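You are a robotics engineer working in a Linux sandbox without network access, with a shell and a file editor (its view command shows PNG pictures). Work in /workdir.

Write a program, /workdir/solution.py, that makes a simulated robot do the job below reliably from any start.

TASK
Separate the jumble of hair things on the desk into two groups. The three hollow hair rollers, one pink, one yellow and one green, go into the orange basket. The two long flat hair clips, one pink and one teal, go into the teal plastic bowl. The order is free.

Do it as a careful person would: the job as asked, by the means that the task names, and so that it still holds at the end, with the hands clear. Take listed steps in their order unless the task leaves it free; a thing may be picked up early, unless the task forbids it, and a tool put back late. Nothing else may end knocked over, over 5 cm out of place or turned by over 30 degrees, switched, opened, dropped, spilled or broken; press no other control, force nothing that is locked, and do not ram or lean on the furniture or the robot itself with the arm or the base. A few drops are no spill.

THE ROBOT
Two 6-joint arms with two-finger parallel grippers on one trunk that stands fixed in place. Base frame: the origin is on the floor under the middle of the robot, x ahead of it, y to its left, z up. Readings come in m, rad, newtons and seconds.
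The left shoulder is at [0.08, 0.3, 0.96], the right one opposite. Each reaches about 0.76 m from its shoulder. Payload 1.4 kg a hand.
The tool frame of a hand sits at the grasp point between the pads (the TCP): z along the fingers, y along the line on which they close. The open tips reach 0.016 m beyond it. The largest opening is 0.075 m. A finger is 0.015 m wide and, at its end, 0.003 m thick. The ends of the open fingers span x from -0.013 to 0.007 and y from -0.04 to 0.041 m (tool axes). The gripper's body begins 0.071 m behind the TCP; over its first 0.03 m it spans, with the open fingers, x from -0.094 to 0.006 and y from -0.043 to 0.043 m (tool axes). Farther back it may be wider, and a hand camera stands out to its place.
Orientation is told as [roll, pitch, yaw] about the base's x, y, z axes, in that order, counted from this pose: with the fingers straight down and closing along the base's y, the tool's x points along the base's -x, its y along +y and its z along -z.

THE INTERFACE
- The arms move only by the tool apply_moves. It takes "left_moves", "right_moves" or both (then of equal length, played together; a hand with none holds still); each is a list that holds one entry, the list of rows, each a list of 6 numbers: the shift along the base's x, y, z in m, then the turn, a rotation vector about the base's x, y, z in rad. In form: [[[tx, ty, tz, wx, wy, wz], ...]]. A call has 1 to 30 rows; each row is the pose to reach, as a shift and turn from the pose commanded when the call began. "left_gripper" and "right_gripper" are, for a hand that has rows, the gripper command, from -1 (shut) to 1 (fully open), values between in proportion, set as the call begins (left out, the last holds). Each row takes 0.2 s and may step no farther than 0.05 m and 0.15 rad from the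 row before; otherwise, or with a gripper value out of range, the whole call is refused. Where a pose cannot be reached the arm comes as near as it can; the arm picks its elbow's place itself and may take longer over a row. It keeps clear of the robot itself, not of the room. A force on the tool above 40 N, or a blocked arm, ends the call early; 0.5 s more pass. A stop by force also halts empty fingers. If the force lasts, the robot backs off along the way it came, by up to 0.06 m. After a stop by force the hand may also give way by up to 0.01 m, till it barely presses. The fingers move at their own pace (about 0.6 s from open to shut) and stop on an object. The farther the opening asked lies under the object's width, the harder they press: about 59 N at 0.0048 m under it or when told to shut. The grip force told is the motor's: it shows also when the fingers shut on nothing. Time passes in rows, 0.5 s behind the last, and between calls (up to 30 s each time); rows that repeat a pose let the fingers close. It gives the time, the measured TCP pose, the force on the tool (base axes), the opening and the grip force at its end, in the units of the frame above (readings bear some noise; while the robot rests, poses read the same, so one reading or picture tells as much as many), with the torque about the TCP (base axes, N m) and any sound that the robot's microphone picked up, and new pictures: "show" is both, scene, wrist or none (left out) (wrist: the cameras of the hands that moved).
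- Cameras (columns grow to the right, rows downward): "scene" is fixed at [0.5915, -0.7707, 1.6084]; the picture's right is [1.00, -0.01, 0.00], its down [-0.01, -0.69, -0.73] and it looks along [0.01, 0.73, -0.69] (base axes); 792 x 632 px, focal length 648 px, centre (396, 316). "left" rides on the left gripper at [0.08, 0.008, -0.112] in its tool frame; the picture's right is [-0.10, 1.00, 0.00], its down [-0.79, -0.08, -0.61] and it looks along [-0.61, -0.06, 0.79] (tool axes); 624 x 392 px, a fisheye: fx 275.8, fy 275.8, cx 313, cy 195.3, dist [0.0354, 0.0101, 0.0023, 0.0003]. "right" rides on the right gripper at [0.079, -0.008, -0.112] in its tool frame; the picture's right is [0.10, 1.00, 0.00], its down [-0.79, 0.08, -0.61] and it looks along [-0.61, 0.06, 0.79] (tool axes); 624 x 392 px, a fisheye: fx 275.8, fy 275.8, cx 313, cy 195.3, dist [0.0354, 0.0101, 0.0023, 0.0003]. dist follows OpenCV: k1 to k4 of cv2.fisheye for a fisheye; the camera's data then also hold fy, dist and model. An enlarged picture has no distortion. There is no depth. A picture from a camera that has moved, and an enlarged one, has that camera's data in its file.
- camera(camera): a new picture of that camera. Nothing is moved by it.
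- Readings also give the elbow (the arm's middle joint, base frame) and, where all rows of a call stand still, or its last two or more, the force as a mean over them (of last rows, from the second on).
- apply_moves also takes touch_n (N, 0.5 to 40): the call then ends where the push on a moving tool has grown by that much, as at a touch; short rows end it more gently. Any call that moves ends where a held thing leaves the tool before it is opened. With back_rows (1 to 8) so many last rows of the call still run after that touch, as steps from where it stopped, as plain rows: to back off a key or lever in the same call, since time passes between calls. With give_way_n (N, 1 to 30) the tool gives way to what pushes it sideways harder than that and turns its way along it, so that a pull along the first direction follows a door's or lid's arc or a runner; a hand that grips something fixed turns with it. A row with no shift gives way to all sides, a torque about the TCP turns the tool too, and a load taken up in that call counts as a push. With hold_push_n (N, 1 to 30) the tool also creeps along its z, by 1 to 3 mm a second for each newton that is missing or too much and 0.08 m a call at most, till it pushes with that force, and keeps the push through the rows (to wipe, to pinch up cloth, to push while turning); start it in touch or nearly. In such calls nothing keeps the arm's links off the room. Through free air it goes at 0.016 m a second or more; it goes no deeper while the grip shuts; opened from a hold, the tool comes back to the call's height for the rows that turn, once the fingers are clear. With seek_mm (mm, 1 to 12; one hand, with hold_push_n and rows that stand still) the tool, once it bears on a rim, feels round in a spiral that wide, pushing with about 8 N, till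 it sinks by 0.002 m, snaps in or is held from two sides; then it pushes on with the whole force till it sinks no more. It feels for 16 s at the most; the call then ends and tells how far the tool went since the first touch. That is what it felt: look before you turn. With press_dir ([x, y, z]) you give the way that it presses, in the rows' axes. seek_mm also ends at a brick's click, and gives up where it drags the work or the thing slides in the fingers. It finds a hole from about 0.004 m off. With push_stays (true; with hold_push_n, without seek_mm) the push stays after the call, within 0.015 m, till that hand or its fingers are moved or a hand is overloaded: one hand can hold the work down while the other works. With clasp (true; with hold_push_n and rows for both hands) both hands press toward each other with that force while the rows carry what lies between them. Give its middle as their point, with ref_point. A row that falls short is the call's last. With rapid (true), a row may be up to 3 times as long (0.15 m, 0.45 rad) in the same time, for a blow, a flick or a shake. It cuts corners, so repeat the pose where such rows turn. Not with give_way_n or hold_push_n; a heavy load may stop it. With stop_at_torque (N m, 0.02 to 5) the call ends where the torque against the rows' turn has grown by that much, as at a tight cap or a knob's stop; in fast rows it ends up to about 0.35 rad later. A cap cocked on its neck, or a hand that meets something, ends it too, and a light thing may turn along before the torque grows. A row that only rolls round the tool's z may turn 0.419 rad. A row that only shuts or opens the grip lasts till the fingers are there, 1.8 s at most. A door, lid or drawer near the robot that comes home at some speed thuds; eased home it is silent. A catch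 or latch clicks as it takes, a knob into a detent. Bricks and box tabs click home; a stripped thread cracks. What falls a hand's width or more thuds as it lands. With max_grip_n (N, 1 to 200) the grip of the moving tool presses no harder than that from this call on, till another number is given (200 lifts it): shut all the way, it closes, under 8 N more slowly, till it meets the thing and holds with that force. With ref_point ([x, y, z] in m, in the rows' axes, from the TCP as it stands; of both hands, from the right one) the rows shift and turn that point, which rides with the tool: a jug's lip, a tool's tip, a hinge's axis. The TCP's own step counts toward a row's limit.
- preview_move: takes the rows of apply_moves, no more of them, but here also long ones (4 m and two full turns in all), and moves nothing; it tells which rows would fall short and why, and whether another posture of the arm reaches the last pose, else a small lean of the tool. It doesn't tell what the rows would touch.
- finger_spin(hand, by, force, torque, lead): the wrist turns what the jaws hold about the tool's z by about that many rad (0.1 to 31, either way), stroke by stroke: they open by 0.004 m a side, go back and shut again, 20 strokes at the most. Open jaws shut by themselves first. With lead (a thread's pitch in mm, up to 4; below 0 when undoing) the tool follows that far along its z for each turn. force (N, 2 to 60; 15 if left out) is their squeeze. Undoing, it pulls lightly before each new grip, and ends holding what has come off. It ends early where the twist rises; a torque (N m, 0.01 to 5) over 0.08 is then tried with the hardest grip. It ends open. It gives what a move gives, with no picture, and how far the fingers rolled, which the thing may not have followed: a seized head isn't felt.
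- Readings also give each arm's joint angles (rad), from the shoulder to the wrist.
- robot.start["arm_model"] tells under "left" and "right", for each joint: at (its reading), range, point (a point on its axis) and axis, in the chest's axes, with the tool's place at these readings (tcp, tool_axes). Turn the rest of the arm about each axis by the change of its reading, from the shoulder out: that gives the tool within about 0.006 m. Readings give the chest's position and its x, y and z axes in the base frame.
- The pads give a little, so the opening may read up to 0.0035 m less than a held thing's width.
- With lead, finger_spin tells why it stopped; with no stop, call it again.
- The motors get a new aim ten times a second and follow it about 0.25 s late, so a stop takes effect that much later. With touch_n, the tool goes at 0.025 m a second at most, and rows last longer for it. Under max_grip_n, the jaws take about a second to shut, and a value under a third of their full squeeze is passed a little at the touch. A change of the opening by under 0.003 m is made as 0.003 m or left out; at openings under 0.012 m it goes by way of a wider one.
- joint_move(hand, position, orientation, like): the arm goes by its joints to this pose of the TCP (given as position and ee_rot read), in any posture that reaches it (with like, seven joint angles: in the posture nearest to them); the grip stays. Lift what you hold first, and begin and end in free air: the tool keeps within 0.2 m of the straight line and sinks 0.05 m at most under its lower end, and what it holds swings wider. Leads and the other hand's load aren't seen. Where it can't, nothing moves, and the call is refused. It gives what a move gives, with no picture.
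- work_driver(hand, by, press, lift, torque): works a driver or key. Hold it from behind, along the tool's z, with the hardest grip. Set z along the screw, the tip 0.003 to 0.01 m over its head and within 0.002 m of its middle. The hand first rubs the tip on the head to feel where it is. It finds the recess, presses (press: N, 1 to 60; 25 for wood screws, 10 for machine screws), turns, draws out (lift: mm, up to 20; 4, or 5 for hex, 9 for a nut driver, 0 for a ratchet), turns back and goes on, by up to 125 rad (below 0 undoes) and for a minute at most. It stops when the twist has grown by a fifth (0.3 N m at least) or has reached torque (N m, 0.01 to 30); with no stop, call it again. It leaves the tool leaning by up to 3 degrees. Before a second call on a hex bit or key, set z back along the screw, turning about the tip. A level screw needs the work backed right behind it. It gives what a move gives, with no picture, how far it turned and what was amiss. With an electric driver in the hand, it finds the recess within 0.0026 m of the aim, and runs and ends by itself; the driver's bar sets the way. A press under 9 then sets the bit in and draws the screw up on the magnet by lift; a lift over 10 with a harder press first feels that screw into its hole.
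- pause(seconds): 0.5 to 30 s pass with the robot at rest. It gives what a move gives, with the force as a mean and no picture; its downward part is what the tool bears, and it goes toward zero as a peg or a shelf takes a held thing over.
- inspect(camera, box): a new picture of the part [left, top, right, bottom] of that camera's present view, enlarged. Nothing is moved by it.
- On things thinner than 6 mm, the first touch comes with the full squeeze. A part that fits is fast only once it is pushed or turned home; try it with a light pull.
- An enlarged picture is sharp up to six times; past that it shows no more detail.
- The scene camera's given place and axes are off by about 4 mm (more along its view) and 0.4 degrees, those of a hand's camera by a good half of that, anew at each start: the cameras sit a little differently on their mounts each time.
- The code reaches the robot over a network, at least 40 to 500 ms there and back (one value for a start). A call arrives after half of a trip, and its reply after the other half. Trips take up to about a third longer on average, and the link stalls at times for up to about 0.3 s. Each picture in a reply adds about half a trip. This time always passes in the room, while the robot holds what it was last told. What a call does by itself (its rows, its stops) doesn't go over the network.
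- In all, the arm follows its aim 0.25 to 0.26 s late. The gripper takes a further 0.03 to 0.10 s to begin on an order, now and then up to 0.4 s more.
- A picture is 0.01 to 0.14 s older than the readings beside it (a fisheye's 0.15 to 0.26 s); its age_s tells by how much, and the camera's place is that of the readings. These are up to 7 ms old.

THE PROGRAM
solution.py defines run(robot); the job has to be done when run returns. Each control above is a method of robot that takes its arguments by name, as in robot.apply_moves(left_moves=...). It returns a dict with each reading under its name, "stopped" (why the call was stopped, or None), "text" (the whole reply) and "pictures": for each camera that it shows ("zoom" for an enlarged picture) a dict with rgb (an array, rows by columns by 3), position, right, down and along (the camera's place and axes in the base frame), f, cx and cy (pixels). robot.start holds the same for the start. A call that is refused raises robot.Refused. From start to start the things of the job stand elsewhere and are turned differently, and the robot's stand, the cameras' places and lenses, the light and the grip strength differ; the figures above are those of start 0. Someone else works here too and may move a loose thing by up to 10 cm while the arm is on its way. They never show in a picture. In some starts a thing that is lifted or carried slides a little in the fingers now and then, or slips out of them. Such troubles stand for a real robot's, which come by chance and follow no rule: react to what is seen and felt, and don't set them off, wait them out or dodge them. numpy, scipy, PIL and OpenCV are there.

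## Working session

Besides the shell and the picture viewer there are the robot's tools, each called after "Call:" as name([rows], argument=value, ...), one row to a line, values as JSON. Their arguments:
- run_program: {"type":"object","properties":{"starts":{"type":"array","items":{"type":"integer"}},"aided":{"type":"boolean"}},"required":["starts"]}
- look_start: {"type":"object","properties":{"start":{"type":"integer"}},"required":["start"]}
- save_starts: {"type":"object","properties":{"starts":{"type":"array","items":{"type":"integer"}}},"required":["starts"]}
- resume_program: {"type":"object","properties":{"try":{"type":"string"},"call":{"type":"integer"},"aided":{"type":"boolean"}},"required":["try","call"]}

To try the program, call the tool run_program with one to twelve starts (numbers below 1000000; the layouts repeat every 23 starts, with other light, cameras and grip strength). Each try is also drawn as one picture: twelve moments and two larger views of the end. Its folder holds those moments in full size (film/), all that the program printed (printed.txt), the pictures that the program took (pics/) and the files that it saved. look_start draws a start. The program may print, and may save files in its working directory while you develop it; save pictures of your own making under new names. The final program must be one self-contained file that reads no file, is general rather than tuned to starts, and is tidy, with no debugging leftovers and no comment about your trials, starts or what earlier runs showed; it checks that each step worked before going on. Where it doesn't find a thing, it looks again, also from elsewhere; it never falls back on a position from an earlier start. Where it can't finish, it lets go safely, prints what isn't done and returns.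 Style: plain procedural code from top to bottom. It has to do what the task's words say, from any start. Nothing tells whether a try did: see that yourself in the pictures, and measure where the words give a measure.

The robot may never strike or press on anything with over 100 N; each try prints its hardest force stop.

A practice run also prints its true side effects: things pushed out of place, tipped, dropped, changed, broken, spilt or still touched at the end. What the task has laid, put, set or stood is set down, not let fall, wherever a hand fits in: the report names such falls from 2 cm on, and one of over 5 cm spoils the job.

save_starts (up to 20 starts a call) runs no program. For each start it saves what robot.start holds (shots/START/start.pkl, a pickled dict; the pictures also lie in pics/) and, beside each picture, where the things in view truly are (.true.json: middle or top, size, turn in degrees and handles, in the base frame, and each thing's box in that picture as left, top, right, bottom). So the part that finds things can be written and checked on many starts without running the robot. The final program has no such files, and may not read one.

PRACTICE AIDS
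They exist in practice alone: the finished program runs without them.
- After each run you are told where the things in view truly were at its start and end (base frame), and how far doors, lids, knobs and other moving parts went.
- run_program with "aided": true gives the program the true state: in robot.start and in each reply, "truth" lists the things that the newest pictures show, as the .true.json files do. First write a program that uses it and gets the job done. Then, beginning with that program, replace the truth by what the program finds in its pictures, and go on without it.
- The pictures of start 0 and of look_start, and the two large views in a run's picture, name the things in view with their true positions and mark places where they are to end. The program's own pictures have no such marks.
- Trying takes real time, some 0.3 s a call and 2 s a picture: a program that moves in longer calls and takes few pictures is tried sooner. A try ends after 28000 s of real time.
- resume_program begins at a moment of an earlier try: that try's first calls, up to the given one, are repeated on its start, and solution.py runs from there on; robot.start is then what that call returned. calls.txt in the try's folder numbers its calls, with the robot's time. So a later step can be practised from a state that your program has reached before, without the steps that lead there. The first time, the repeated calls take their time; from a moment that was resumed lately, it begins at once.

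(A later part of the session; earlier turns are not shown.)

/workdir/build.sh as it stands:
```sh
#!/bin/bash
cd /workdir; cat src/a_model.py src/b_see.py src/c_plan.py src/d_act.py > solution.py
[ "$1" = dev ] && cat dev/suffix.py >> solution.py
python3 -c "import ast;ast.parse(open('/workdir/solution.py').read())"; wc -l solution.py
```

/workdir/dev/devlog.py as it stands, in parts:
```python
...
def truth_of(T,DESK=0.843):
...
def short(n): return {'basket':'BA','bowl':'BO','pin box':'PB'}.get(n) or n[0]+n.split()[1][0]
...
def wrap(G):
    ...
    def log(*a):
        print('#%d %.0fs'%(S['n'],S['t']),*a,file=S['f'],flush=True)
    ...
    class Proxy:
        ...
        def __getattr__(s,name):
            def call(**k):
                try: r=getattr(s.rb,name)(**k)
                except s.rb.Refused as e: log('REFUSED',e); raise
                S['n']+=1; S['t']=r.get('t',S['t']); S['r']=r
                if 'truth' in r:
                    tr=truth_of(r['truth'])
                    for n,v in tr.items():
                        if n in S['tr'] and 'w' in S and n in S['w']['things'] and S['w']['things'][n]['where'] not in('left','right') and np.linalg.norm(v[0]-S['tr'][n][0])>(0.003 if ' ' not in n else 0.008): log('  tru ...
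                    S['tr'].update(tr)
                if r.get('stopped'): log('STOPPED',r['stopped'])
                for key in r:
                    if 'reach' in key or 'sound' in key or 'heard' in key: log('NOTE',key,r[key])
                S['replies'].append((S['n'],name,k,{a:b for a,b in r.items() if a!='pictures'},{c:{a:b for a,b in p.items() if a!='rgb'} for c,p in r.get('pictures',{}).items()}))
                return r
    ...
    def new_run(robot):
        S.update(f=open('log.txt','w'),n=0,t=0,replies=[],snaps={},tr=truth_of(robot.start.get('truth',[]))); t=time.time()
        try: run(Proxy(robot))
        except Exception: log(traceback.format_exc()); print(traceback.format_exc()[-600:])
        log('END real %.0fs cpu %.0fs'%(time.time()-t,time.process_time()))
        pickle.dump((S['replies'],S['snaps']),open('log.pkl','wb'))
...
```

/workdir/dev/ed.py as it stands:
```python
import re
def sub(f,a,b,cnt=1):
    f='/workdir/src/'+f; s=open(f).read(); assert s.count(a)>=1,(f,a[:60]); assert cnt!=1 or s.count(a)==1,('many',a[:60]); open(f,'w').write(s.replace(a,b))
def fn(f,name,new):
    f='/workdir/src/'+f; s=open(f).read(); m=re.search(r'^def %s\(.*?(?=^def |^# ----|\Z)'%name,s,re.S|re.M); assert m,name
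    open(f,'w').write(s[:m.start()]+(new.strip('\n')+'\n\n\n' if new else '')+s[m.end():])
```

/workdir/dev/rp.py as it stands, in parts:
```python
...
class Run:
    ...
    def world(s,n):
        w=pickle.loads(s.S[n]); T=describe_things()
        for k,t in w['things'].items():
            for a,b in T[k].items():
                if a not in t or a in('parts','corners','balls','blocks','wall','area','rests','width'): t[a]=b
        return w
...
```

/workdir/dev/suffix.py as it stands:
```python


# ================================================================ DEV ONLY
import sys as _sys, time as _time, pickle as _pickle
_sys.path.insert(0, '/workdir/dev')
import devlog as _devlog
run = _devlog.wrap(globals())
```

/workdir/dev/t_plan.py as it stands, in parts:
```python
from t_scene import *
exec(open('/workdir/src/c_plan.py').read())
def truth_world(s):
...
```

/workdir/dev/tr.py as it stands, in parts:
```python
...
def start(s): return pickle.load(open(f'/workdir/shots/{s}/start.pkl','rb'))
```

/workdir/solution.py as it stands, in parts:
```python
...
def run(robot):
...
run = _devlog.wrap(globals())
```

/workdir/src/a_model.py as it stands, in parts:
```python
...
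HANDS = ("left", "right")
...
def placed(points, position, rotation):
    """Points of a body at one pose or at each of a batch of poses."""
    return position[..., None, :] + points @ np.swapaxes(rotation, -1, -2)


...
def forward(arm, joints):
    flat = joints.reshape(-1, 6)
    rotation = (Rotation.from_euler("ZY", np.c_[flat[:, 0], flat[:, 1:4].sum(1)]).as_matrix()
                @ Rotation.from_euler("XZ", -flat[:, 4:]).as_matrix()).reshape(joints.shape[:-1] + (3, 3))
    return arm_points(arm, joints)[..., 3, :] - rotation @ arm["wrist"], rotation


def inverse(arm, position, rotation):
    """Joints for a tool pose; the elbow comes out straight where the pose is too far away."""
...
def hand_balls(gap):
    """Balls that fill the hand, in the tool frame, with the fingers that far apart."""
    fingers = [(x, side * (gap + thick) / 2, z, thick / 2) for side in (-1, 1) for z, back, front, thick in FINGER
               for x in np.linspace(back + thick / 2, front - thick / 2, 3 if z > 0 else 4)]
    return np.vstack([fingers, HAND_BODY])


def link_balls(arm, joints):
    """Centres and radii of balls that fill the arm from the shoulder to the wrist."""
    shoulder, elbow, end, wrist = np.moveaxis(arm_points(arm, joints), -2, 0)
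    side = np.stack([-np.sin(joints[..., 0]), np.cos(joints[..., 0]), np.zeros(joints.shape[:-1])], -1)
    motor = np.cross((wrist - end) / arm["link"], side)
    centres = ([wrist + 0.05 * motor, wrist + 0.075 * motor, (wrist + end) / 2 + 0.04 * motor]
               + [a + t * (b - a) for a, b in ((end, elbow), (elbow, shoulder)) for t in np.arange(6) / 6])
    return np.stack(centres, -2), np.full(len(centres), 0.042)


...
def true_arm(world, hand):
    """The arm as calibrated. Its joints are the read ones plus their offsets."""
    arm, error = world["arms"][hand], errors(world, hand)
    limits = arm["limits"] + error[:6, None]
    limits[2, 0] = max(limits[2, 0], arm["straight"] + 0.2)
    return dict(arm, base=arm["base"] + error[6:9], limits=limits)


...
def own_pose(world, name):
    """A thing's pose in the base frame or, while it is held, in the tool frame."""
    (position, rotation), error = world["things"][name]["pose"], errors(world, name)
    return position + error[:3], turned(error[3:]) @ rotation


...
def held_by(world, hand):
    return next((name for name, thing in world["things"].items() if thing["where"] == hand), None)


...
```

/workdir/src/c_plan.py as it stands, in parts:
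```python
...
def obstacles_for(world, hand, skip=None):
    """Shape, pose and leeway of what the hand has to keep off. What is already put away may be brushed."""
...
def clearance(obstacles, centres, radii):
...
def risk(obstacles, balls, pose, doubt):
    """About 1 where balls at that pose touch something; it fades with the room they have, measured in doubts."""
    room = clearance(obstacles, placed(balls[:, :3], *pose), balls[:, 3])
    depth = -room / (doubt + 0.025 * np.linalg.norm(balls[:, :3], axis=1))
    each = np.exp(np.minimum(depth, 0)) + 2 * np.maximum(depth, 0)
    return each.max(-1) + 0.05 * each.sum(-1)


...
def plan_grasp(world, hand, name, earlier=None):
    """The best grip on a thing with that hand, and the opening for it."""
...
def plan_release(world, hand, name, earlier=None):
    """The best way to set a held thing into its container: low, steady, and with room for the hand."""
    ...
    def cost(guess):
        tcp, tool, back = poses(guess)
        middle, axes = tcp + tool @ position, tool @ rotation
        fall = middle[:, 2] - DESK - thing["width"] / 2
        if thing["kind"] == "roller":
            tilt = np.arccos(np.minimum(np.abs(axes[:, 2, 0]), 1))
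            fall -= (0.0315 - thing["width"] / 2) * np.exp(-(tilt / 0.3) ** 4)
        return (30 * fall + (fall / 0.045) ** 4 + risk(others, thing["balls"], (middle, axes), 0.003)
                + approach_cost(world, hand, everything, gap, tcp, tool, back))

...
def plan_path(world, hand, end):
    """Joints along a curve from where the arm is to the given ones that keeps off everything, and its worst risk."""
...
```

View /workdir/dev/m1.png

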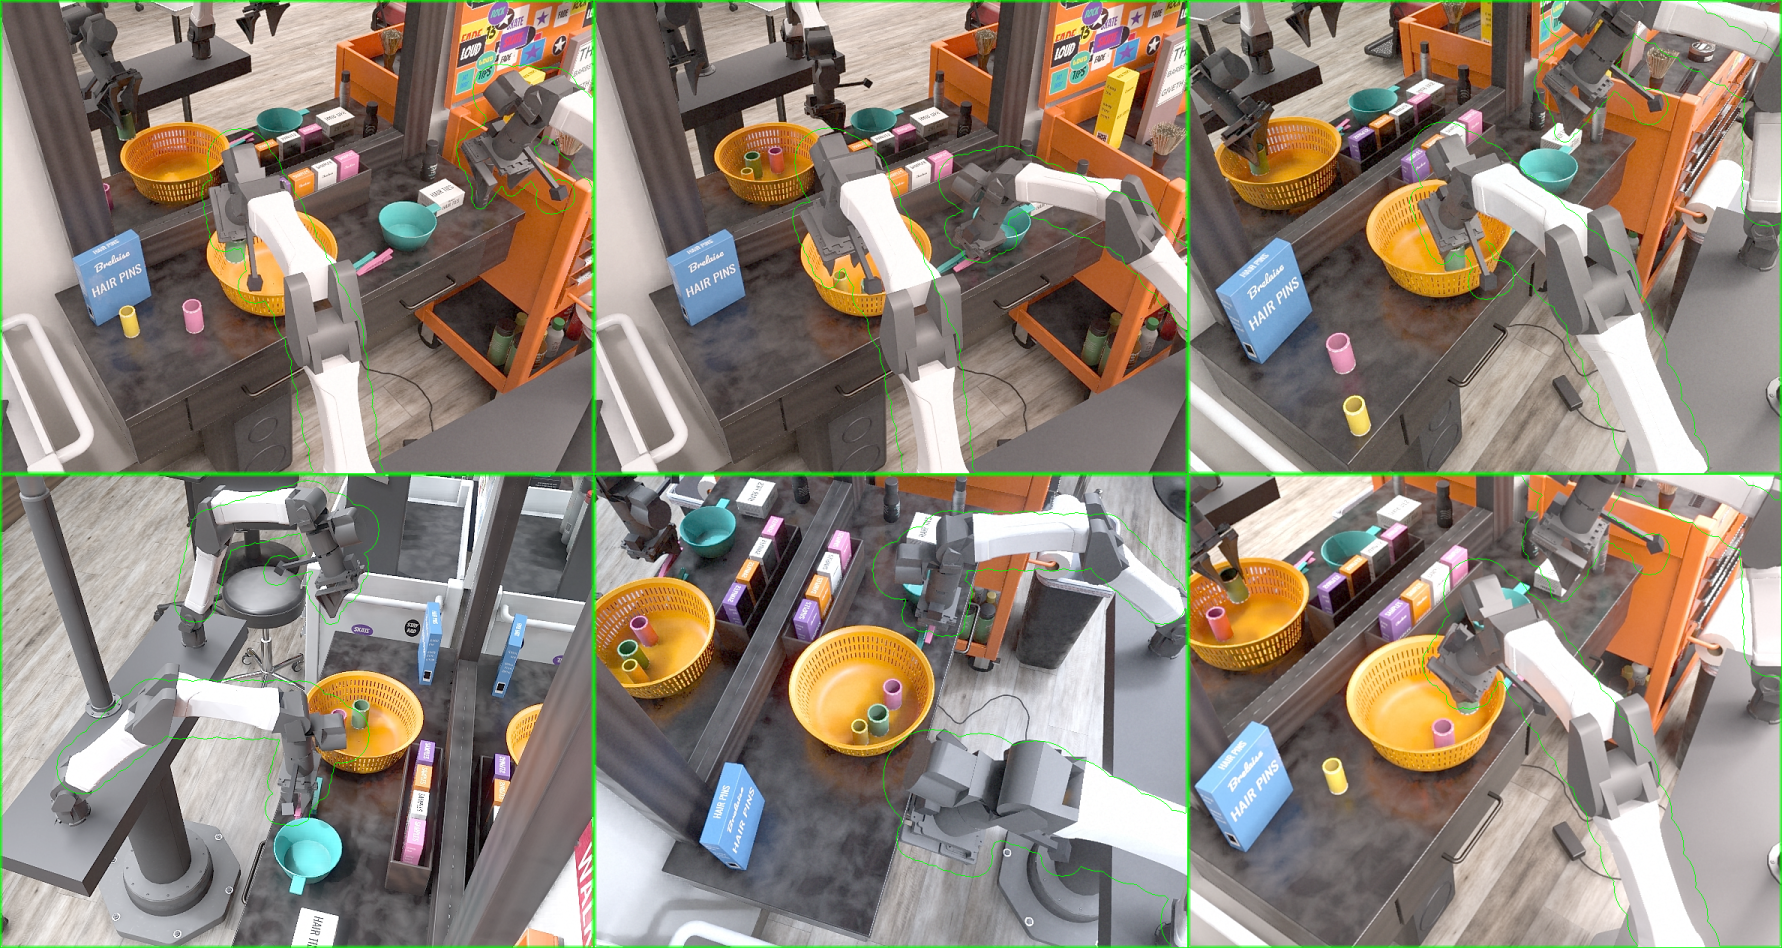

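```bash
cd /workdir && python3 - <<'E'
import sys; sys.path.insert(0,'/workdir/dev')
from ed import *
sub('a_model.py','''    centres = ([wrist''','''    knuckle = elbow + 0.05 * np.cross((end - elbow) / arm["fore"], side)
    centres = ([wrist''')
sub('a_model.py','((end, elbow), (elbow, shoulder)) for t in np.arange(6) / 6])','((end, knuckle), (elbow, shoulder)) for t in np.arange(6) / 5])')
sub('c_plan.py','''        return (30 * fall + (fall / 0.045) ** 4 + risk(others, thing["balls"], (middle, axes), 0.003)
''','''        return (30 * fall + (fall / 0.045) ** 4 + (guess[:, 6] / 0.025) ** 4
                + risk(others, thing["balls"], (middle, axes), 0.003)
''')
E
cd dev; cat > t_path.py <<'E'
from rp import *
for d,ns in (('010:23',(117,119,123,131)),('010:15',(3,15,17)),('010:18',(15,)),('010:21',(14,16,106))):
    r=Run(d)
    for n in ns:
        n=min(k for k in r.S if k>=n); w=r.world(n)
        h=[(hand,held_by(w,hand)) for hand in HANDS if held_by(w,hand)]
        if h: hand,name=h[0]; p=plan_release(w,hand,name)
        else: hand,name='left','yellow roller'; p=plan_grasp(w,hand,name)
        arm=true_arm(w,hand); o=[]
        for k in range(3):
            t=time.time(); path,dg=plan_path(w,hand,inverse(arm,p['tcp']+p['back'],p['tool'])); P=forward(arm,path)
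            balls=hand_balls(arm['gap'])
            if h: load=w['things'][name]['balls']; balls=np.vstack([balls,np.c_[placed(load[:,:3],*own_pose(w,name)),load[:,3]]])
            room=clearance(obstacles_for(w,hand),placed(balls[:,:3],*P),balls[:,3]).min(1)
            o.append('L%.2f top%.3f room %s'%(np.linalg.norm(np.diff(P[0],axis=0),axis=1).sum(),P[0][:,2].max(),np.round(room[[0,8,16,24,32,40,48,56,64,72,79]]*1e3).astype(int)))
        print(d,n,name,'cost %.2f'%p['cost'],'dist %.2f'%np.linalg.norm(P[0][0]-P[0][-1]),*o[:2],sep='  ')
E
python3 t_path.py
```

```text
010:23  117  teal clip  cost 1.54  dist 0.18  L0.21 top0.968 room [37 43 48 44 40 43 47 44 33 14 -4]  L0.21 top0.968 room [37 54 45 42 45 46 44 37 24  7 -4]
010:23  119  teal clip  cost 1.62  dist 0.16  L0.18 top1.004 room [139 136  83  76  67  54  44  37  31  20   2]  L0.17 top1.004 room [139 137  85  78  71  61  49  38  29  17   2]
010:23  123  teal clip  cost 1.61  dist 0.12  L0.14 top1.014 room [92 79 71 64 59 56 53 49 41 27 12]  L0.14 top1.014 room [92 78 68 61 56 53 50 45 38 26 12]
010:23  131  teal clip  cost 1.57  dist 0.09  L0.09 top1.025 room [76 63 53 46 42 38 34 29 20  7 -4]  L0.09 top1.025 room [76 72 69 67 64 60 54 44 31 13 -4]
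010:15  3  yellow roller  cost 0.22  dist 0.30  L0.30 top1.061 room [206 193 181 170 159 149 134 107  55  52  36]  L0.30 top1.061 room [206 193 180 169 158 148 139 116  55  53  36]
010:15  15  green roller  cost 0.47  dist 0.31  L0.41 top1.046 room [ 36  64  91 117 136  48  49  47  44  43  28]  L0.41 top1.044 room [ 36  63  90 115 132  46  47  46  44  44  28]
010:15  17  green roller  cost 0.45  dist 0.22  L0.29 top1.043 room [114 133  52  48  48  46  44  46  48  42  24]  L0.29 top1.043 room [114 137  53  49  47  44  43  46  49  41  24]
010:18  16  green roller  cost 0.39  dist 0.19  L0.25 top1.047 room [127 143  50  50  49  45  43  45  47  41  27]  L0.25 top1.046 room [127  50  47  48  47  45  46  48  50  42  27]
010:21  14  green roller  cost 0.32  dist 0.26  L0.39 top1.046 room [ 38  55 127  51  48  45  44  49  49  36  17]  L0.39 top1.049 room [ 38  57 117 142  49  50  48  49  50  39  17]
010:21  16  green roller  cost 0.32  dist 0.20  L0.26 top1.047 room [123 138  50  48  49  47  46  49  53  47  32]  L0.26 top1.047 room [123  47  47  50  48  45  45  49  52  45  32]
010:21  106  pink clip  cost 0.89  dist 0.10  L0.22 top0.971 room [11 31 40 43 42 40 40 40 36 23  4]  L0.22 top0.972 room [11 32 41 41 39 38 40 41 36 23  4]
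```

```bash
cd /workdir && python3 - <<'E'
import sys; sys.path.insert(0,'/workdir/dev')
from ed import *
sub('c_plan.py','''        return (30 * fall + (fall / 0.045) ** 4 + (guess[:, 6] / 0.025) ** 4
                + risk(others, thing["balls"], (middle, axes), 0.003)
''','''        on_the_way = [risk(everything, thing["balls"], (middle + share * back, axes), 0.002) for share in (0.5, 1)]
        return (30 * fall + (fall / 0.045) ** 4 + (guess[:, 6] / 0.025) ** 4
                + risk(others, thing["balls"], (middle, axes), 0.003) + np.maximum(*on_the_way)
''')
E
cd dev; python3 t_path.py | grep clip; cat > falls.py <<'E'
import sys,glob,pickle,numpy as np,re
sys.path.insert(0,'/workdir/dev'); import devlog
for d in sorted(glob.glob('/workdir/runs/%s_start*'%sys.argv[1])):
    R=pickle.load(open(d+'/log.pkl','rb'))[0]; by={r[0]:devlog.truth_of(r[3].get('truth',[])) for r in R}; o=[]; L=open(d+'/log.txt').read()
    for m in re.finditer(r'#(\d+) \d+s PLACE (\w+) (\w+ \w+) (\w+)',L):
        n,name=int(m[1]),m[3]; rel=re.findall(r'release %s (\S+) \[.* (\S+) *\]'%name,L[:m.start()])
        a=by[n-2].get(name); b=next((by[k][name] for k in range(n,n+6) if name in by.get(k,{})),None)
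        o.append('%s%s c%s h%.0f fall%s'%(m[2][0].upper(),devlog.short(name),rel[-1][0],float(rel[-1][1])*1e3,'?' if a is None or b is None else '%.0f'%((a[0][2]-b[0][2])*1e3)))
    print(d.split('/')[-1],' | '.join(o))
E
python3 falls.py 010
```

```text
010:23  117  teal clip  cost 1.70  dist 0.19  L0.25 top0.990 room [37 46 48 43 51 54 48 41 37 28 16]  L0.25 top0.986 room [37 48 46 42 50 54 50 43 37 28 16]
010:23  119  teal clip  cost 1.71  dist 0.17  L0.19 top1.004 room [139 136  83  77  68  57  50  46  41  31  20]  L0.19 top1.004 room [139 133  85  80  74  64  56  51  44  33  20]
010:23  123  teal clip  cost 1.73  dist 0.10  L0.13 top1.014 room [92 84 77 67 57 49 43 38 33 24 12]  L0.13 top1.014 room [92 78 67 58 51 45 41 37 32 23 12]
010:23  131  teal clip  cost 1.70  dist 0.08  L0.09 top1.025 room [76 72 67 62 57 52 47 41 33 25 14]  L0.09 top1.025 room [76 70 64 59 54 49 44 39 32 23 14]
010:21  106  pink clip  cost 1.05  dist 0.10  L0.22 top0.976 room [11 29 37 39 39 40 43 45 42 31 15]  L0.21 top0.977 room [11 29 36 38 38 40 43 46 42 30 15]
010_start15 Lgr c0.42 h4 fall6 | Lpr c0.73 h11 fall14 | Lyr c1.00 h15 fall18 | Rpc c0.85 h5 fall5 | Rtc c1.36 h4 fall10
010_start16 Lgr c0.37 h4 fall7 | Lpr c0.49 h5 fall6 | Lyr c0.91 h9 fall6 | Rpc c0.87 h4 fall10 | Rtc c1.25 h4 fall8
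010_start17 Lgr c0.33 h4 fall10 | Lpr c0.48 h5 fall2 | Lyr c0.57 h7 fall5 | Rpc c0.90 h4 fall6 | Rtc c1.60 h4 fall9
010_start18 Lgr c0.39 h4 fall4 | Lpr c1.08 h11 fall7 | Lyr c1.31 h21 fall17 | Rpc c0.89 h4 fall8 | Rtc c1.42 h5 fall9
010_start19 Lpr c0.36 h4 fall3 | Lgr c0.58 h4 fall2 | Lyr c0.55 h5 fall7 | Rpc c0.86 h4 fall3 | Rtc c1.42 h4 fall14
010_start20 Lpr c0.32 h4 fall2 | Lgr c0.54 h4 fall3 | Lyr c0.89 h14 fall10 | Rpc c0.85 h4 fall8 | Rtc c1.27 h4 fall12
010_start21 Lgr c0.36 h4 fall7 | Lpr c0.37 h4 fall5 | Lyr c0.43 h5 fall7 | Rpc c0.94 h4 fall4 | Rtc c1.46 h4 fall3
010_start22 Lpr c0.30 h4 fall10 | Lgr c0.83 h4 fall3 | Lyr c0.76 h12 fall9 | Rpc c0.88 h4 fall9 | Rtc c1.41 h4 fall13
010_start23 Lpr c0.85 h8 fall5 | Lgr c1.25 h17 fall14 | Lyr c1.66 h23 fall16 | Rpc c1.53 h6 fall12 | Rtc c1.46 h4 fall4 | Rtc c1.33 h4 fall5 | Rtc c1.37 h4 fall6 | Rtc c1.29 h4 fall15
010_start24 Lpr c0.35 h4 fall4 | Lgr c0.51 h6 fall13 | Lyr c0.47 h4 fall2 | Rpc c0.99 h4 fall0 | Rtc c1.19 h4 fall5
010_start26 Lgr c0.35 h4 fall1 | Lpr c0.57 h7 fall8 | Lyr c0.60 h10 fall7 | Rpc c1.50 h4 fall4 | Rtc c1.59 h4 fall22
010_start38 Lgr c0.46 h4 fall3 | Lpr c0.77 h7 fall10 | Lyr c1.32 h25 fall29 | Rpc c0.82 h4 fall7 | Rtc c1.27 h4 fall8
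```

```bash
cd /workdir && python3 - <<'E'
s=open('dev/devlog.py').read()
s=s.replace("""            def call(**k):
""","""            def call(**k):
                if k.get('show') and 'w' in S and S['drops']:
                    for h in G['HANDS']:
                        n=G['held_by'](S['w'],h)
                        if n in S['drops']:
                            S['drops'][n]-=1
                            if S['drops'][n]<0:
                                del S['drops'][n]; log('NOTE test drop of',n,np.round(G['thing_pose'](S['w'],n)[0],3))
                                for g in (2*(S['w']['things'][n]['width']+0.008)/0.075-1,-1): call(**{h+'_moves':G['STILL'],h+'_gripper':g})
""")
s=s.replace("""        try: run(Proxy""","""        rg=np.random.default_rng(int(abs(robot.start['left_position'][0]*1e4+robot.start['right_position'][1]*1e6)))
        S['drops']={str(rg.choice(c)):int(rg.choice([0,0,1,1,2,3])) for c in (['pink roller','green roller','yellow roller'],['pink clip','teal clip'])} if G.get('_DROPS') else {}
        try: run(Proxy""")
open('dev/devlog.py','w').write(s)
s=open('build.sh').read()
s=s.replace('python3 -c','[ "$2" = drops ] && echo "_DROPS = True" >> solution.py\npython3 -c')
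open('build.sh','w').write(s)
E
./build.sh dev drops
```

```text
1134 solution.py
```

Call:
run_program(starts=[41,46,50,53,57,61,67,71], aided=true)

```text
start 41: the program ran to its end; ended at 509 s after 182 calls; force stops 0; side effects: none; picture: runs/011_start41/film.png
truly, at the start (base frame, m): hair roller middle [0.605, 0.105, 0.874], turned -135.0 degrees; roller basket middle [0.603, -0.086, 0.897], turned -94.0 degrees; hair roller middle [0.521, 0.207, 0.874], turned 145.0 degrees; hair roller middle [0.663, 0.221, 0.874], turned 69.0 degrees; sectioning clip middle [0.509, -0.3, 0.847], turned -92.0 degrees; tint bowl middle [0.531, -0.438, 0.872], turned -94.0 degrees; sectioning clip middle [0.526, -0.263, 0.847], turned -92.0 degrees; sectioning clip jaw middle [0.509, -0.307, 0.854], turned to -0.0 degrees (shut 0.0, open 24.0); sectioning clip jaw middle [0.525, -0.27, 0.854], turned to -0.0 degrees (shut 0.0, open 24.0); second station desk right drawer middle [0.556, -0.421, 0.735], slid to 0.0 (shut 0.0, open 0.25); hair ties box middle [0.569, -0.585, 0.863], turned -94.0 degrees; sample box middle [0.736, -0.307, 0.893], turned -94.0 degrees; samples box middle [0.734, -0.339, 0.914], turned -94.0 degrees; balayage board middle [0.582, 0.579, 1.057], turned -32.0 degrees; samples box middle [0.739, -0.273, 0.914], turned -94.0 degrees; samples box middle [0.729, -0.405, 0.914], turned -94.0 degrees
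truly, at the end (base frame, m): hair roller middle [0.594, -0.043, 0.864], turned -163.0 degrees; roller basket middle [0.603, -0.086, 0.897], turned -94.0 degrees; hair roller middle [0.632, -0.122, 0.865], turned -137.0 degrees; hair roller middle [0.636, -0.056, 0.861], turned -6.0 degrees; sectioning clip middle [0.595, -0.451, 0.863], turned 163.0 degrees; tint bowl middle [0.592, -0.465, 0.872], turned -94.0 degrees; sectioning clip middle [0.6, -0.439, 0.867], turned -18.0 degrees; balayage board middle [0.582, 0.579, 1.057], turned -32.0 degrees; sectioning clip jaw middle [0.604, -0.44, 0.875], turned to -0.0 degrees (shut 0.0, open 24.0); sectioning clip jaw middle [0.587, -0.449, 0.868], turned to -0.0 degrees (shut 0.0, open 24.0); samples box middle [0.739, -0.273, 0.914], turned -94.0 degrees; hair pins box middle [0.75, 0.203, 0.928], turned -86.0 degrees; samples box middle [0.734, -0.339, 0.914], turned -94.0 degrees; samples box middle [0.744, -0.207, 0.914], turned -94.0 degrees; sample box middle [0.736, -0.307, 0.893], turned -94.0 degrees; samples box middle [0.729, -0.405, 0.914], turned -94.0 degrees
truly, parts that move: sectioning clip jaw turns from 0 (shut) to 24 (open) degrees: -0 at the start, -0 to -0 on the way, -0 at the end; sectioning clip jaw turns from 0 (shut) to 24 (open) degrees: -0 at the start, -0 to -0 on the way, -0 at the end; second station desk right drawer slides from 0 (shut) to 250 (open) mm: 0 at the start, 0 to 0 on the way, 0 at the end; second station desk left drawer slides from 0 (shut) to 250 (open) mm: 0 at the start, 0 to 0 on the way, 0 at the end; white cart top right drawer slides from 0 (shut) to 304 (open) mm: 0 at the start, 0 to 0 on the way, 0 at the end; sectioning clip jaw turns from 0 (shut) to 24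 (open) degrees: -0 at the start, -0 to -0 on the way, -0 at the end; sectioning clip jaw turns from 0 (shut) to 24 (open) degrees: -0 at the start, -0 to -0 on the way, -0 at the end; sectioning clip jaw turns from 0 (shut) to 24 (open) degrees: -0 at the start, -0 to -0 on the way, -0 at the end

start 46: the program ran to its end; ended at 373 s after 168 calls; force stops 0; side effects: none; picture: runs/011_start46/film.png
truly, at the start (base frame, m): hair roller middle [0.608, 0.226, 0.874], turned -90.0 degrees; roller basket middle [0.678, -0.011, 0.897], turned -87.0 degrees; hair roller middle [0.664, 0.302, 0.874], turned 70.0 degrees; hair roller middle [0.683, 0.228, 0.874], turned 99.0 degrees; sectioning clip middle [0.613, -0.235, 0.847], turned -84.0 degrees; tint bowl middle [0.665, -0.377, 0.872], turned -178.0 degrees; sectioning clip middle [0.625, -0.197, 0.847], turned -85.0 degrees; sectioning clip jaw middle [0.613, -0.242, 0.854], turned to -0.0 degrees (shut 0.0, open 24.0); sectioning clip jaw middle [0.625, -0.203, 0.854], turned to -0.0 degrees (shut 0.0, open 24.0); second station desk right drawer middle [0.676, -0.349, 0.735], slid to 0.0 (shut 0.0, open 0.25); second station desk left drawer middle [0.652, 0.075, 0.735], slid to 0.0 (shut 0.0, open 0.25); hair ties box middle [0.711, -0.51, 0.863], turned -87.0 degrees; balayage board middle [0.57, 0.645, 1.057], turned -25.0 degrees; hair oil bottle middle [0.655, -0.593, 0.908], turned -87.0 degrees; hair pins box middle [0.785, 0.296, 0.928], turned -79.0 degrees; white cart top right drawer middle [0.535, 0.683, 0.786], slid to 0.0 (shut 0.0, open 0.304)
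truly, at the end (base frame, m): hair roller middle [0.657, -0.001, 0.878], turned -108.0 degrees; roller basket middle [0.677, -0.011, 0.897], turned -87.0 degrees; hair roller middle [0.675, 0.058, 0.882], turned 24.0 degrees; hair roller middle [0.659, -0.07, 0.861], turned -85.0 degrees; sectioning clip middle [0.691, -0.383, 0.862], turned 157.0 degrees; tint bowl middle [0.673, -0.383, 0.872], turned -178.0 degrees; sectioning clip middle [0.697, -0.371, 0.868], turned -30.0 degrees; sectioning clip jaw middle [0.684, -0.38, 0.867], turned to -0.0 degrees (shut 0.0, open 24.0); sectioning clip jaw middle [0.705, -0.369, 0.873], turned to -0.0 degrees (shut 0.0, open 24.0); hair pins box middle [0.785, 0.296, 0.928], turned -79.0 degrees; balayage board middle [0.57, 0.645, 1.057], turned -25.0 degrees; hair ties box middle [0.711, -0.51, 0.863], turned -87.0 degrees; hair oil bottle middle [0.655, -0.593, 0.908], turned -87.0 degrees; second station desk right drawer middle [0.676, -0.349, 0.735], slid to 0.0 (shut 0.0, open 0.25); samples box middle [0.841, -0.244, 0.914], turned -87.0 degrees; samples box middle [0.845, -0.31, 0.914], turned -87.0 degrees
truly, parts that move: sectioning clip jaw turns from 0 (shut) to 24 (open) degrees: -0 at the start, -0 to -0 on the way, -0 at the end; sectioning clip jaw turns from 0 (shut) to 24 (open) degrees: -0 at the start, -0 to -0 on the way, -0 at the end; second station desk right drawer slides from 0 (shut) to 250 (open) mm: 0 at the start, 0 to 0 on the way, 0 at the end; second station desk left drawer slides from 0 (shut) to 250 (open) mm: 0 at the start, 0 to 0 on the way, 0 at the end; white cart top right drawer slides from 0 (shut) to 304 (open) mm: 0 at the start, 0 to 0 on the way, 0 at the end; sectioning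 clip jaw turns from 0 (shut) to 24 (open) degrees: -0 at the start, -0 to -0 on the way, -0 at the end; sectioning clip jaw turns from 0 (shut) to 24 (open) degrees: -0 at the start, -0 to -0 on the way, -0 at the end; sectioning clip jaw turns from 0 (shut) to 24 (open) degrees: -0 at the start, -0 to -0 on the way, -0 at the end

start 50: the program ran to its end; ended at 469 s after 183 calls; force stops 0; side effects: none; picture: runs/011_start50/film.png
truly, at the start (base frame, m): hair roller middle [0.481, 0.305, 0.874], turned -86.0 degrees; roller basket middle [0.622, 0.04, 0.897], turned -87.0 degrees; hair roller middle [0.57, 0.394, 0.874], turned 165.0 degrees; hair roller middle [0.652, 0.365, 0.874], turned -129.0 degrees; sectioning clip middle [0.557, -0.184, 0.847], turned -85.0 degrees; tint bowl middle [0.596, -0.318, 0.872], turned -87.0 degrees; sectioning clip middle [0.569, -0.145, 0.847], turned -85.0 degrees; sectioning clip jaw middle [0.557, -0.191, 0.854], turned to -0.0 degrees (shut 0.0, open 24.0); sectioning clip jaw middle [0.569, -0.152, 0.854], turned to -0.0 degrees (shut 0.0, open 24.0); second station desk right drawer middle [0.619, -0.298, 0.735], slid to 0.0 (shut 0.0, open 0.25); hair ties box middle [0.653, -0.459, 0.863], turned -87.0 degrees; hair oil bottle middle [0.598, -0.542, 0.908], turned -87.0 degrees; balayage board middle [0.516, 0.697, 1.057], turned -25.0 degrees; white cart top right drawer middle [0.482, 0.735, 0.786], slid to 0.0 (shut 0.0, open 0.304); samples box middle [0.788, -0.26, 0.914], turned -87.0 degrees; samples box middle [0.785, -0.194, 0.914], turned -87.0 degrees
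truly, at the end (base frame, m): hair roller middle [0.686, 0.009, 0.865], turned 153.0 degrees; roller basket middle [0.623, 0.04, 0.897], turned -87.0 degrees; hair roller middle [0.579, 0.059, 0.878], turned 114.0 degrees; hair roller middle [0.575, -0.001, 0.878], turned -137.0 degrees; sectioning clip middle [0.6, -0.298, 0.863], turned 158.0 degrees; tint bowl middle [0.597, -0.318, 0.872], turned -87.0 degrees; sectioning clip middle [0.596, -0.315, 0.87], turned -11.0 degrees; sectioning clip jaw middle [0.593, -0.294, 0.868], turned to -0.0 degrees (shut 0.0, open 24.0); sectioning clip jaw middle [0.603, -0.311, 0.874], turned to -0.0 degrees (shut 0.0, open 24.0); samples box middle [0.778, -0.062, 0.914], turned -87.0 degrees; samples box middle [0.781, -0.128, 0.914], turned -87.0 degrees; second station desk left drawer middle [0.597, 0.126, 0.735], slid to 0.0 (shut 0.0, open 0.25); samples box middle [0.785, -0.194, 0.914], turned -87.0 degrees; sample box middle [0.783, -0.162, 0.893], turned -87.0 degrees; hair pins box middle [0.731, 0.346, 0.928], turned -79.0 degrees; samples box middle [0.788, -0.26, 0.914], turned -87.0 degrees
truly, parts that move: sectioning clip jaw turns from 0 (shut) to 24 (open) degrees: -0 at the start, -0 to -0 on the way, -0 at the end; sectioning clip jaw turns from 0 (shut) to 24 (open) degrees: -0 at the start, -0 to 0.3 on the way, -0 at the end; second station desk right drawer slides from 0 (shut) to 250 (open) mm: 0 at the start, 0 to 0 on the way, 0 at the end; white cart top right drawer slides from 0 (shut) to 304 (open) mm: 0 at the start, 0 to 0 on the way, 0 at the end; second station desk left drawer slides from 0 (shut) to 250 (open) mm: 0 at the start, 0 to 0 on the way, 0 at the end; sectioning clip jaw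 turns from 0 (shut) to 24 (open) degrees: -0 at the start, -0 to -0 on the way, -0 at the end; sectioning clip jaw turns from 0 (shut) to 24 (open) degrees: -0 at the start, -0 to -0 on the way, -0 at the end; sectioning clip jaw turns from 0 (shut) to 24 (open) degrees: -0 at the start, -0 to -0 on the way, -0 at the end
Not done: the teal clip is not in the bowl.

start 53: the program ran to its end; ended at 447 s after 181 calls; force stops 0; side effects: none; picture: runs/011_start53/film.png
truly, at the start (base frame, m): hair roller middle [0.642, 0.117, 0.874], turned -103.0 degrees; roller basket middle [0.594, -0.08, 0.897], turned -93.0 degrees; hair roller middle [0.507, 0.259, 0.874], turned 155.0 degrees; hair roller middle [0.62, 0.288, 0.874], turned 7.0 degrees; sectioning clip middle [0.505, -0.295, 0.847], turned -91.0 degrees; tint bowl middle [0.529, -0.433, 0.872], turned -93.0 degrees; sectioning clip middle [0.521, -0.258, 0.847], turned -91.0 degrees; sectioning clip jaw middle [0.504, -0.302, 0.854], turned to -0.0 degrees (shut 0.0, open 24.0); sectioning clip jaw middle [0.521, -0.265, 0.854], turned to -0.0 degrees (shut 0.0, open 24.0); second station desk right drawer middle [0.554, -0.415, 0.735], slid to 0.0 (shut 0.0, open 0.25); hair ties box middle [0.571, -0.579, 0.863], turned -93.0 degrees; balayage board middle [0.562, 0.585, 1.057], turned -31.0 degrees; sample box middle [0.732, -0.298, 0.893], turned -93.0 degrees; samples box middle [0.73, -0.33, 0.914], turned -93.0 degrees; samples box middle [0.734, -0.264, 0.914], turned -93.0 degrees; samples box middle [0.726, -0.396, 0.914], turned -93.0 degrees
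truly, at the end (base frame, m): hair roller middle [0.607, -0.039, 0.864], turned 162.0 degrees; roller basket middle [0.594, -0.08, 0.897], turned -93.0 degrees; hair roller middle [0.549, -0.048, 0.878], turned 124.0 degrees; hair roller middle [0.539, -0.105, 0.878], turned -11.0 degrees; sectioning clip middle [0.532, -0.416, 0.863], turned -145.0 degrees; tint bowl middle [0.529, -0.433, 0.872], turned -93.0 degrees; sectioning clip middle [0.528, -0.401, 0.871], turned 24.0 degrees; hair pins box middle [0.736, 0.212, 0.928], turned -85.0 degrees; samples box middle [0.738, -0.198, 0.914], turned -93.0 degrees; samples box middle [0.734, -0.264, 0.914], turned -93.0 degrees; sectioning clip jaw middle [0.534, -0.402, 0.878], turned to -0.0 degrees (shut 0.0, open 24.0); second station desk left drawer middle [0.579, 0.008, 0.735], slid to 0.0 (shut 0.0, open 0.25); sectioning clip jaw middle [0.525, -0.421, 0.867], turned to -0.0 degrees (shut 0.0, open 24.0); sample box middle [0.732, -0.298, 0.893], turned -93.0 degrees; samples box middle [0.73, -0.33, 0.914], turned -93.0 degrees; samples box middle [0.726, -0.396, 0.914], turned -93.0 degrees
truly, parts that move: sectioning clip jaw turns from 0 (shut) to 24 (open) degrees: -0 at the start, -0 to -0 on the way, -0 at the end; sectioning clip jaw turns from 0 (shut) to 24 (open) degrees: -0 at the start, -0 to -0 on the way, -0 at the end; second station desk right drawer slides from 0 (shut) to 250 (open) mm: 0 at the start, 0 to 0 on the way, 0 at the end; second station desk left drawer slides from 0 (shut) to 250 (open) mm: 0 at the start, 0 to 0 on the way, 0 at the end; sectioning clip jaw turns from 0 (shut) to 24 (open) degrees: -0 at the start, -0 to -0 on the way, -0 at the end; sectioning clip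 jaw turns from 0 (shut) to 24 (open) degrees: -0 at the start, -0 to -0 on the way, -0 at the end; sectioning clip jaw turns from 0 (shut) to 24 (open) degrees: -0 at the start, -0 to -0 on the way, -0 at the end; sectioning clip jaw turns from 0 (shut) to 24 (open) degrees: -0 at the start, -0 to -0 on the way, -0 at the end
Not done: the teal clip is not in the bowl.

start 57: the program ran to its end; ended at 412 s after 148 calls; force stops 0; side effects: none; picture: runs/011_start57/film.png
truly, at the start (base frame, m): hair roller middle [0.553, 0.134, 0.874], turned -100.0 degrees; roller basket middle [0.584, -0.063, 0.897], turned -94.0 degrees; hair roller middle [0.498, 0.241, 0.874], turned -78.0 degrees; hair roller middle [0.668, 0.304, 0.874], turned -17.0 degrees; sectioning clip middle [0.492, -0.278, 0.847], turned -92.0 degrees; tint bowl middle [0.515, -0.415, 0.872], turned -94.0 degrees; sectioning clip middle [0.509, -0.241, 0.847], turned -92.0 degrees; sectioning clip jaw middle [0.492, -0.284, 0.854], turned to -0.0 degrees (shut 0.0, open 24.0); sectioning clip jaw middle [0.508, -0.247, 0.854], turned to -0.0 degrees (shut 0.0, open 24.0); second station desk right drawer middle [0.541, -0.398, 0.735], slid to 0.0 (shut 0.0, open 0.25); hair ties box middle [0.555, -0.562, 0.863], turned -94.0 degrees; samples box middle [0.717, -0.315, 0.914], turned -94.0 degrees; sample box middle [0.72, -0.283, 0.893], turned -94.0 degrees; samples box middle [0.713, -0.381, 0.914], turned -94.0 degrees; samples box middle [0.722, -0.249, 0.914], turned -94.0 degrees; hair pins box middle [0.73, 0.227, 0.928], turned -86.0 degrees
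truly, at the end (base frame, m): hair roller middle [0.522, -0.057, 0.878], turned -71.0 degrees; roller basket middle [0.584, -0.064, 0.897], turned -94.0 degrees; hair roller middle [0.581, -0.063, 0.865], turned -163.0 degrees; hair roller middle [0.557, -0.005, 0.878], turned -72.0 degrees; sectioning clip middle [0.519, -0.399, 0.863], turned -166.0 degrees; tint bowl middle [0.515, -0.415, 0.872], turned -94.0 degrees; sectioning clip middle [0.518, -0.387, 0.867], turned 12.0 degrees; samples box middle [0.726, -0.183, 0.914], turned -94.0 degrees; hair pins box middle [0.73, 0.227, 0.928], turned -86.0 degrees; samples box middle [0.722, -0.249, 0.914], turned -94.0 degrees; sectioning clip jaw middle [0.522, -0.387, 0.875], turned to -0.0 degrees (shut 0.0, open 24.0); sectioning clip jaw middle [0.512, -0.403, 0.868], turned to -0.0 degrees (shut 0.0, open 24.0); samples box middle [0.717, -0.315, 0.914], turned -94.0 degrees; second station desk left drawer middle [0.57, 0.025, 0.735], slid to 0.0 (shut 0.0, open 0.25); sample box middle [0.72, -0.283, 0.893], turned -94.0 degrees; samples box middle [0.713, -0.381, 0.914], turned -94.0 degrees
truly, parts that move: sectioning clip jaw turns from 0 (shut) to 24 (open) degrees: -0 at the start, -0 to -0 on the way, -0 at the end; sectioning clip jaw turns from 0 (shut) to 24 (open) degrees: -0 at the start, -0 to -0 on the way, -0 at the end; second station desk right drawer slides from 0 (shut) to 250 (open) mm: 0 at the start, 0 to 0 on the way, 0 at the end; second station desk left drawer slides from 0 (shut) to 250 (open) mm: 0 at the start, 0 to 0 on the way, 0 at the end; sectioning clip jaw turns from 0 (shut) to 24 (open) degrees: -0 at the start, -0 to -0 on the way, -0 at the end; sectioning clip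 jaw turns from 0 (shut) to 24 (open) degrees: -0 at the start, -0 to -0 on the way, -0 at the end; sectioning clip jaw turns from 0 (shut) to 24 (open) degrees: -0 at the start, -0 to -0 on the way, -0 at the end; sectioning clip jaw turns from 0 (shut) to 24 (open) degrees: -0 at the start, -0 to -0 on the way, -0 at the end
Not done: the teal clip is not in the bowl.

start 61: the program ran to its end; ended at 467 s after 167 calls; force stops 0; side effects: none; picture: runs/011_start61/film.png
truly, at the start (base frame, m): hair roller middle [0.652, 0.159, 0.874], turned -156.0 degrees; roller basket middle [0.655, -0.022, 0.897], turned -95.0 degrees; hair roller middle [0.635, 0.332, 0.874], turned 33.0 degrees; hair roller middle [0.742, 0.321, 0.874], turned -4.0 degrees; sectioning clip middle [0.561, -0.235, 0.847], turned -92.0 degrees; tint bowl middle [0.582, -0.373, 0.872], turned -95.0 degrees; sectioning clip middle [0.578, -0.199, 0.847], turned -92.0 degrees; sectioning clip jaw middle [0.56, -0.242, 0.854], turned to -0.0 degrees (shut 0.0, open 24.0); sectioning clip jaw middle [0.577, -0.205, 0.854], turned to -0.0 degrees (shut 0.0, open 24.0); second station desk right drawer middle [0.608, -0.356, 0.735], slid to 0.0 (shut 0.0, open 0.25); hair ties box middle [0.621, -0.521, 0.863], turned -95.0 degrees; hair oil bottle middle [0.554, -0.596, 0.908], turned -95.0 degrees; second station desk left drawer middle [0.641, 0.066, 0.735], slid to 0.0 (shut 0.0, open 0.25); samples box middle [0.78, -0.341, 0.914], turned -95.0 degrees; samples box middle [0.785, -0.275, 0.914], turned -95.0 degrees; sample box middle [0.788, -0.243, 0.893], turned -95.0 degrees
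truly, at the end (base frame, m): hair roller middle [0.602, -0.049, 0.878], turned -106.0 degrees; roller basket middle [0.656, -0.019, 0.897], turned -95.0 degrees; hair roller middle [0.617, 0.019, 0.878], turned -6.0 degrees; hair roller middle [0.688, 0.039, 0.861], turned 61.0 degrees; sectioning clip middle [0.586, -0.352, 0.864], turned 177.0 degrees; tint bowl middle [0.582, -0.373, 0.872], turned -95.0 degrees; sectioning clip middle [0.59, -0.341, 0.871], turned -7.0 degrees; sectioning clip jaw middle [0.594, -0.342, 0.88], turned to -0.0 degrees (shut 0.0, open 24.0); sectioning clip jaw middle [0.579, -0.358, 0.863], turned to -0.0 degrees (shut 0.0, open 24.0); samples box middle [0.785, -0.275, 0.914], turned -95.0 degrees; hair ties box middle [0.621, -0.521, 0.863], turned -95.0 degrees; samples box middle [0.78, -0.341, 0.914], turned -95.0 degrees; samples box middle [0.791, -0.209, 0.914], turned -95.0 degrees; second station desk right drawer middle [0.608, -0.356, 0.735], slid to 0.0 (shut 0.0, open 0.25); hair pins box middle [0.803, 0.267, 0.928], turned -87.0 degrees; hair oil bottle middle [0.554, -0.596, 0.908], turned -95.0 degrees
truly, parts that move: sectioning clip jaw turns from 0 (shut) to 24 (open) degrees: -0 at the start, -0 to -0 on the way, -0 at the end; sectioning clip jaw turns from 0 (shut) to 24 (open) degrees: -0 at the start, -0 to -0 on the way, -0 at the end; second station desk right drawer slides from 0 (shut) to 250 (open) mm: 0 at the start, 0 to 0 on the way, 0 at the end; second station desk left drawer slides from 0 (shut) to 250 (open) mm: 0 at the start, 0 to 0 on the way, 0 at the end; sectioning clip jaw turns from 0 (shut) to 24 (open) degrees: -0 at the start, -0 to -0 on the way, -0 at the end; sectioning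 clip jaw turns from 0 (shut) to 24 (open) degrees: -0 at the start, -0 to -0 on the way, -0 at the end; sectioning clip jaw turns from 0 (shut) to 24 (open) degrees: -0 at the start, -0 to -0 on the way, -0 at the end; sectioning clip jaw turns from 0 (shut) to 24 (open) degrees: -0 at the start, -0 to -0 on the way, -0 at the end

start 67: the program ran to its end; ended at 455 s after 178 calls; force stops 0; side effects: sectioning clip on the floor; sectioning clip on the floor; mix bowl was pushed out of place; mix bowl was dropped, not set down; picture: runs/011_start67/film.png
truly, at the start (base frame, m): hair roller middle [0.598, 0.344, 0.874], turned 4.0 degrees; roller basket middle [0.629, 0.148, 0.897], turned -84.0 degrees; hair roller middle [0.523, 0.424, 0.874], turned -39.0 degrees; hair roller middle [0.646, 0.461, 0.874], turned 82.0 degrees; sectioning clip middle [0.574, -0.078, 0.847], turned -82.0 degrees; tint bowl middle [0.619, -0.21, 0.872], turned -84.0 degrees; sectioning clip middle [0.584, -0.039, 0.847], turned -82.0 degrees; second station desk left drawer middle [0.6, 0.233, 0.735], slid to 0.0 (shut 0.0, open 0.25); hair oil bottle middle [0.632, -0.434, 0.908], turned -84.0 degrees; sectioning clip jaw middle [0.575, -0.085, 0.854], turned to -0.0 degrees (shut 0.0, open 24.0); hair ties box middle [0.683, -0.349, 0.863], turned -84.0 degrees; second station desk right drawer middle [0.642, -0.189, 0.735], slid to 0.0 (shut 0.0, open 0.25); sectioning clip jaw middle [0.585, -0.046, 0.854], turned to -0.0 degrees (shut 0.0, open 24.0); hair pins box middle [0.724, 0.459, 0.928], turned -76.0 degrees; hair gel bottle middle [0.788, -0.389, 0.898], turned -84.0 degrees; neck duster middle [0.593, -0.659, 0.947], turned -84.0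 degrees
truly, at the end (base frame, m): hair roller middle [0.695, 0.127, 0.865], turned -14.0 degrees; roller basket middle [0.629, 0.148, 0.897], turned -84.0 degrees; hair roller middle [0.569, 0.162, 0.878], turned -65.0 degrees; hair roller middle [0.591, 0.094, 0.878], turned 89.0 degrees; sectioning clip middle [0.528, -0.146, 0.004], turned 105.0 degrees; sectioning clip middle [0.36, -0.256, 0.007], turned 55.0 degrees; hair oil bottle middle [0.632, -0.434, 0.908], turned -84.0 degrees; hair ties box middle [0.683, -0.349, 0.863], turned -84.0 degrees; hair pins box middle [0.724, 0.459, 0.928], turned -76.0 degrees; second station desk left drawer middle [0.6, 0.233, 0.735], slid to 0.0 (shut 0.0, open 0.25); hair gel bottle middle [0.788, -0.389, 0.898], turned -84.0 degrees; second station desk right drawer middle [0.642, -0.189, 0.735], slid to 0.0 (shut 0.0, open 0.25); samples box middle [0.809, -0.143, 0.914], turned -84.0 degrees; neck duster middle [0.593, -0.659, 0.947], turned -84.0 degrees; samples box middle [0.789, 0.054, 0.914], turned -84.0 degrees; samples box middle [0.802, -0.078, 0.914], turned -84.0 degrees
truly, parts that move: second station desk left drawer slides from 0 (shut) to 250 (open) mm: 0 at the start, 0 to 0 on the way, 0 at the end; sectioning clip jaw turns from 0 (shut) to 24 (open) degrees: -0 at the start, -0 to -0 on the way, -0 at the end; second station desk right drawer slides from 0 (shut) to 250 (open) mm: 0 at the start, 0 to 0 on the way, 0 at the end; sectioning clip jaw turns from 0 (shut) to 24 (open) degrees: -0 at the start, -0 to -0 on the way, -0 at the end; sectioning clip jaw turns from 0 (shut) to 24 (open) degrees: -0 at the start, -0 to -0 on the way, -0 at the end; sectioning clip jaw turns from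 0 (shut) to 24 (open) degrees: -0 at the start, -0 to -0 on the way, -0 at the end; sectioning clip jaw turns from 0 (shut) to 24 (open) degrees: -0 at the start, -0 to -0 on the way, -0 at the end; sectioning clip jaw turns from 0 (shut) to 24 (open) degrees: -0 at the start, -0 to -0 on the way, -0 at the end

start 71: the program ran to its end; ended at 342 s after 141 calls; force stops 0; side effects: none; picture: runs/011_start71/film.png
truly, at the start (base frame, m): hair roller middle [0.635, 0.155, 0.874], turned 160.0 degrees; roller basket middle [0.589, -0.016, 0.897], turned -92.0 degrees; hair roller middle [0.506, 0.237, 0.874], turned -168.0 degrees; hair roller middle [0.506, 0.377, 0.874], turned -156.0 degrees; sectioning clip middle [0.504, -0.233, 0.847], turned -90.0 degrees; tint bowl middle [0.531, -0.37, 0.872], turned -92.0 degrees; sectioning clip middle [0.519, -0.196, 0.847], turned -90.0 degrees; sectioning clip jaw middle [0.504, -0.24, 0.854], turned to -0.0 degrees (shut 0.0, open 24.0); sectioning clip jaw middle [0.519, -0.202, 0.854], turned to -0.0 degrees (shut 0.0, open 24.0); second station desk right drawer middle [0.556, -0.352, 0.735], slid to 0.0 (shut 0.0, open 0.25); hair ties box middle [0.576, -0.516, 0.863], turned -92.0 degrees; hair oil bottle middle [0.513, -0.593, 0.908], turned -92.0 degrees; second station desk left drawer middle [0.571, 0.072, 0.735], slid to 0.0 (shut 0.0, open 0.25); hair pins box middle [0.725, 0.28, 0.928], turned -84.0 degrees; samples box middle [0.728, -0.329, 0.914], turned -92.0 degrees; samples box middle [0.73, -0.263, 0.914], turned -92.0 degrees
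truly, at the end (base frame, m): hair roller middle [0.531, -0.036, 0.878], turned -126.0 degrees; roller basket middle [0.589, -0.016, 0.897], turned -92.0 degrees; hair roller middle [0.58, 0.007, 0.878], turned -168.0 degrees; hair roller middle [0.537, 0.02, 0.878], turned 173.0 degrees; sectioning clip middle [0.535, -0.349, 0.864], turned -180.0 degrees; tint bowl middle [0.532, -0.371, 0.872], turned -92.0 degrees; sectioning clip middle [0.538, -0.365, 0.867], turned 13.0 degrees; sectioning clip jaw middle [0.542, -0.364, 0.875], turned to -0.0 degrees (shut 0.0, open 24.0); sectioning clip jaw middle [0.528, -0.355, 0.864], turned to -0.0 degrees (shut 0.0, open 24.0); hair pins box middle [0.725, 0.28, 0.928], turned -84.0 degrees; samples box middle [0.73, -0.263, 0.914], turned -92.0 degrees; samples box middle [0.728, -0.329, 0.914], turned -92.0 degrees; samples box middle [0.733, -0.197, 0.914], turned -92.0 degrees; sample box middle [0.731, -0.231, 0.893], turned -92.0 degrees; hair ties box middle [0.576, -0.516, 0.863], turned -92.0 degrees; samples box middle [0.735, -0.131, 0.914], turned -92.0 degrees
truly, parts that move: sectioning clip jaw turns from 0 (shut) to 24 (open) degrees: -0 at the start, -0 to -0 on the way, -0 at the end; sectioning clip jaw turns from 0 (shut) to 24 (open) degrees: -0 at the start, -0 to -0 on the way, -0 at the end; second station desk right drawer slides from 0 (shut) to 250 (open) mm: 0 at the start, 0 to 0 on the way, 0 at the end; second station desk left drawer slides from 0 (shut) to 250 (open) mm: 0 at the start, 0 to 0 on the way, 0 at the end; sectioning clip jaw turns from 0 (shut) to 24 (open) degrees: -0 at the start, -0 to -0 on the way, -0 at the end; sectioning clip jaw turns from 0 (shut) to 24 (open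) degrees: -0 at the start, -0 to -0 on the way, -0 at the end; sectioning clip jaw turns from 0 (shut) to 24 (open) degrees: -0 at the start, -0 to -0 on the way, -0 at the end; sectioning clip jaw turns from 0 (shut) to 24 (open) degrees: -0 at the start, -0 to -0 on the way, -0 at the end
```

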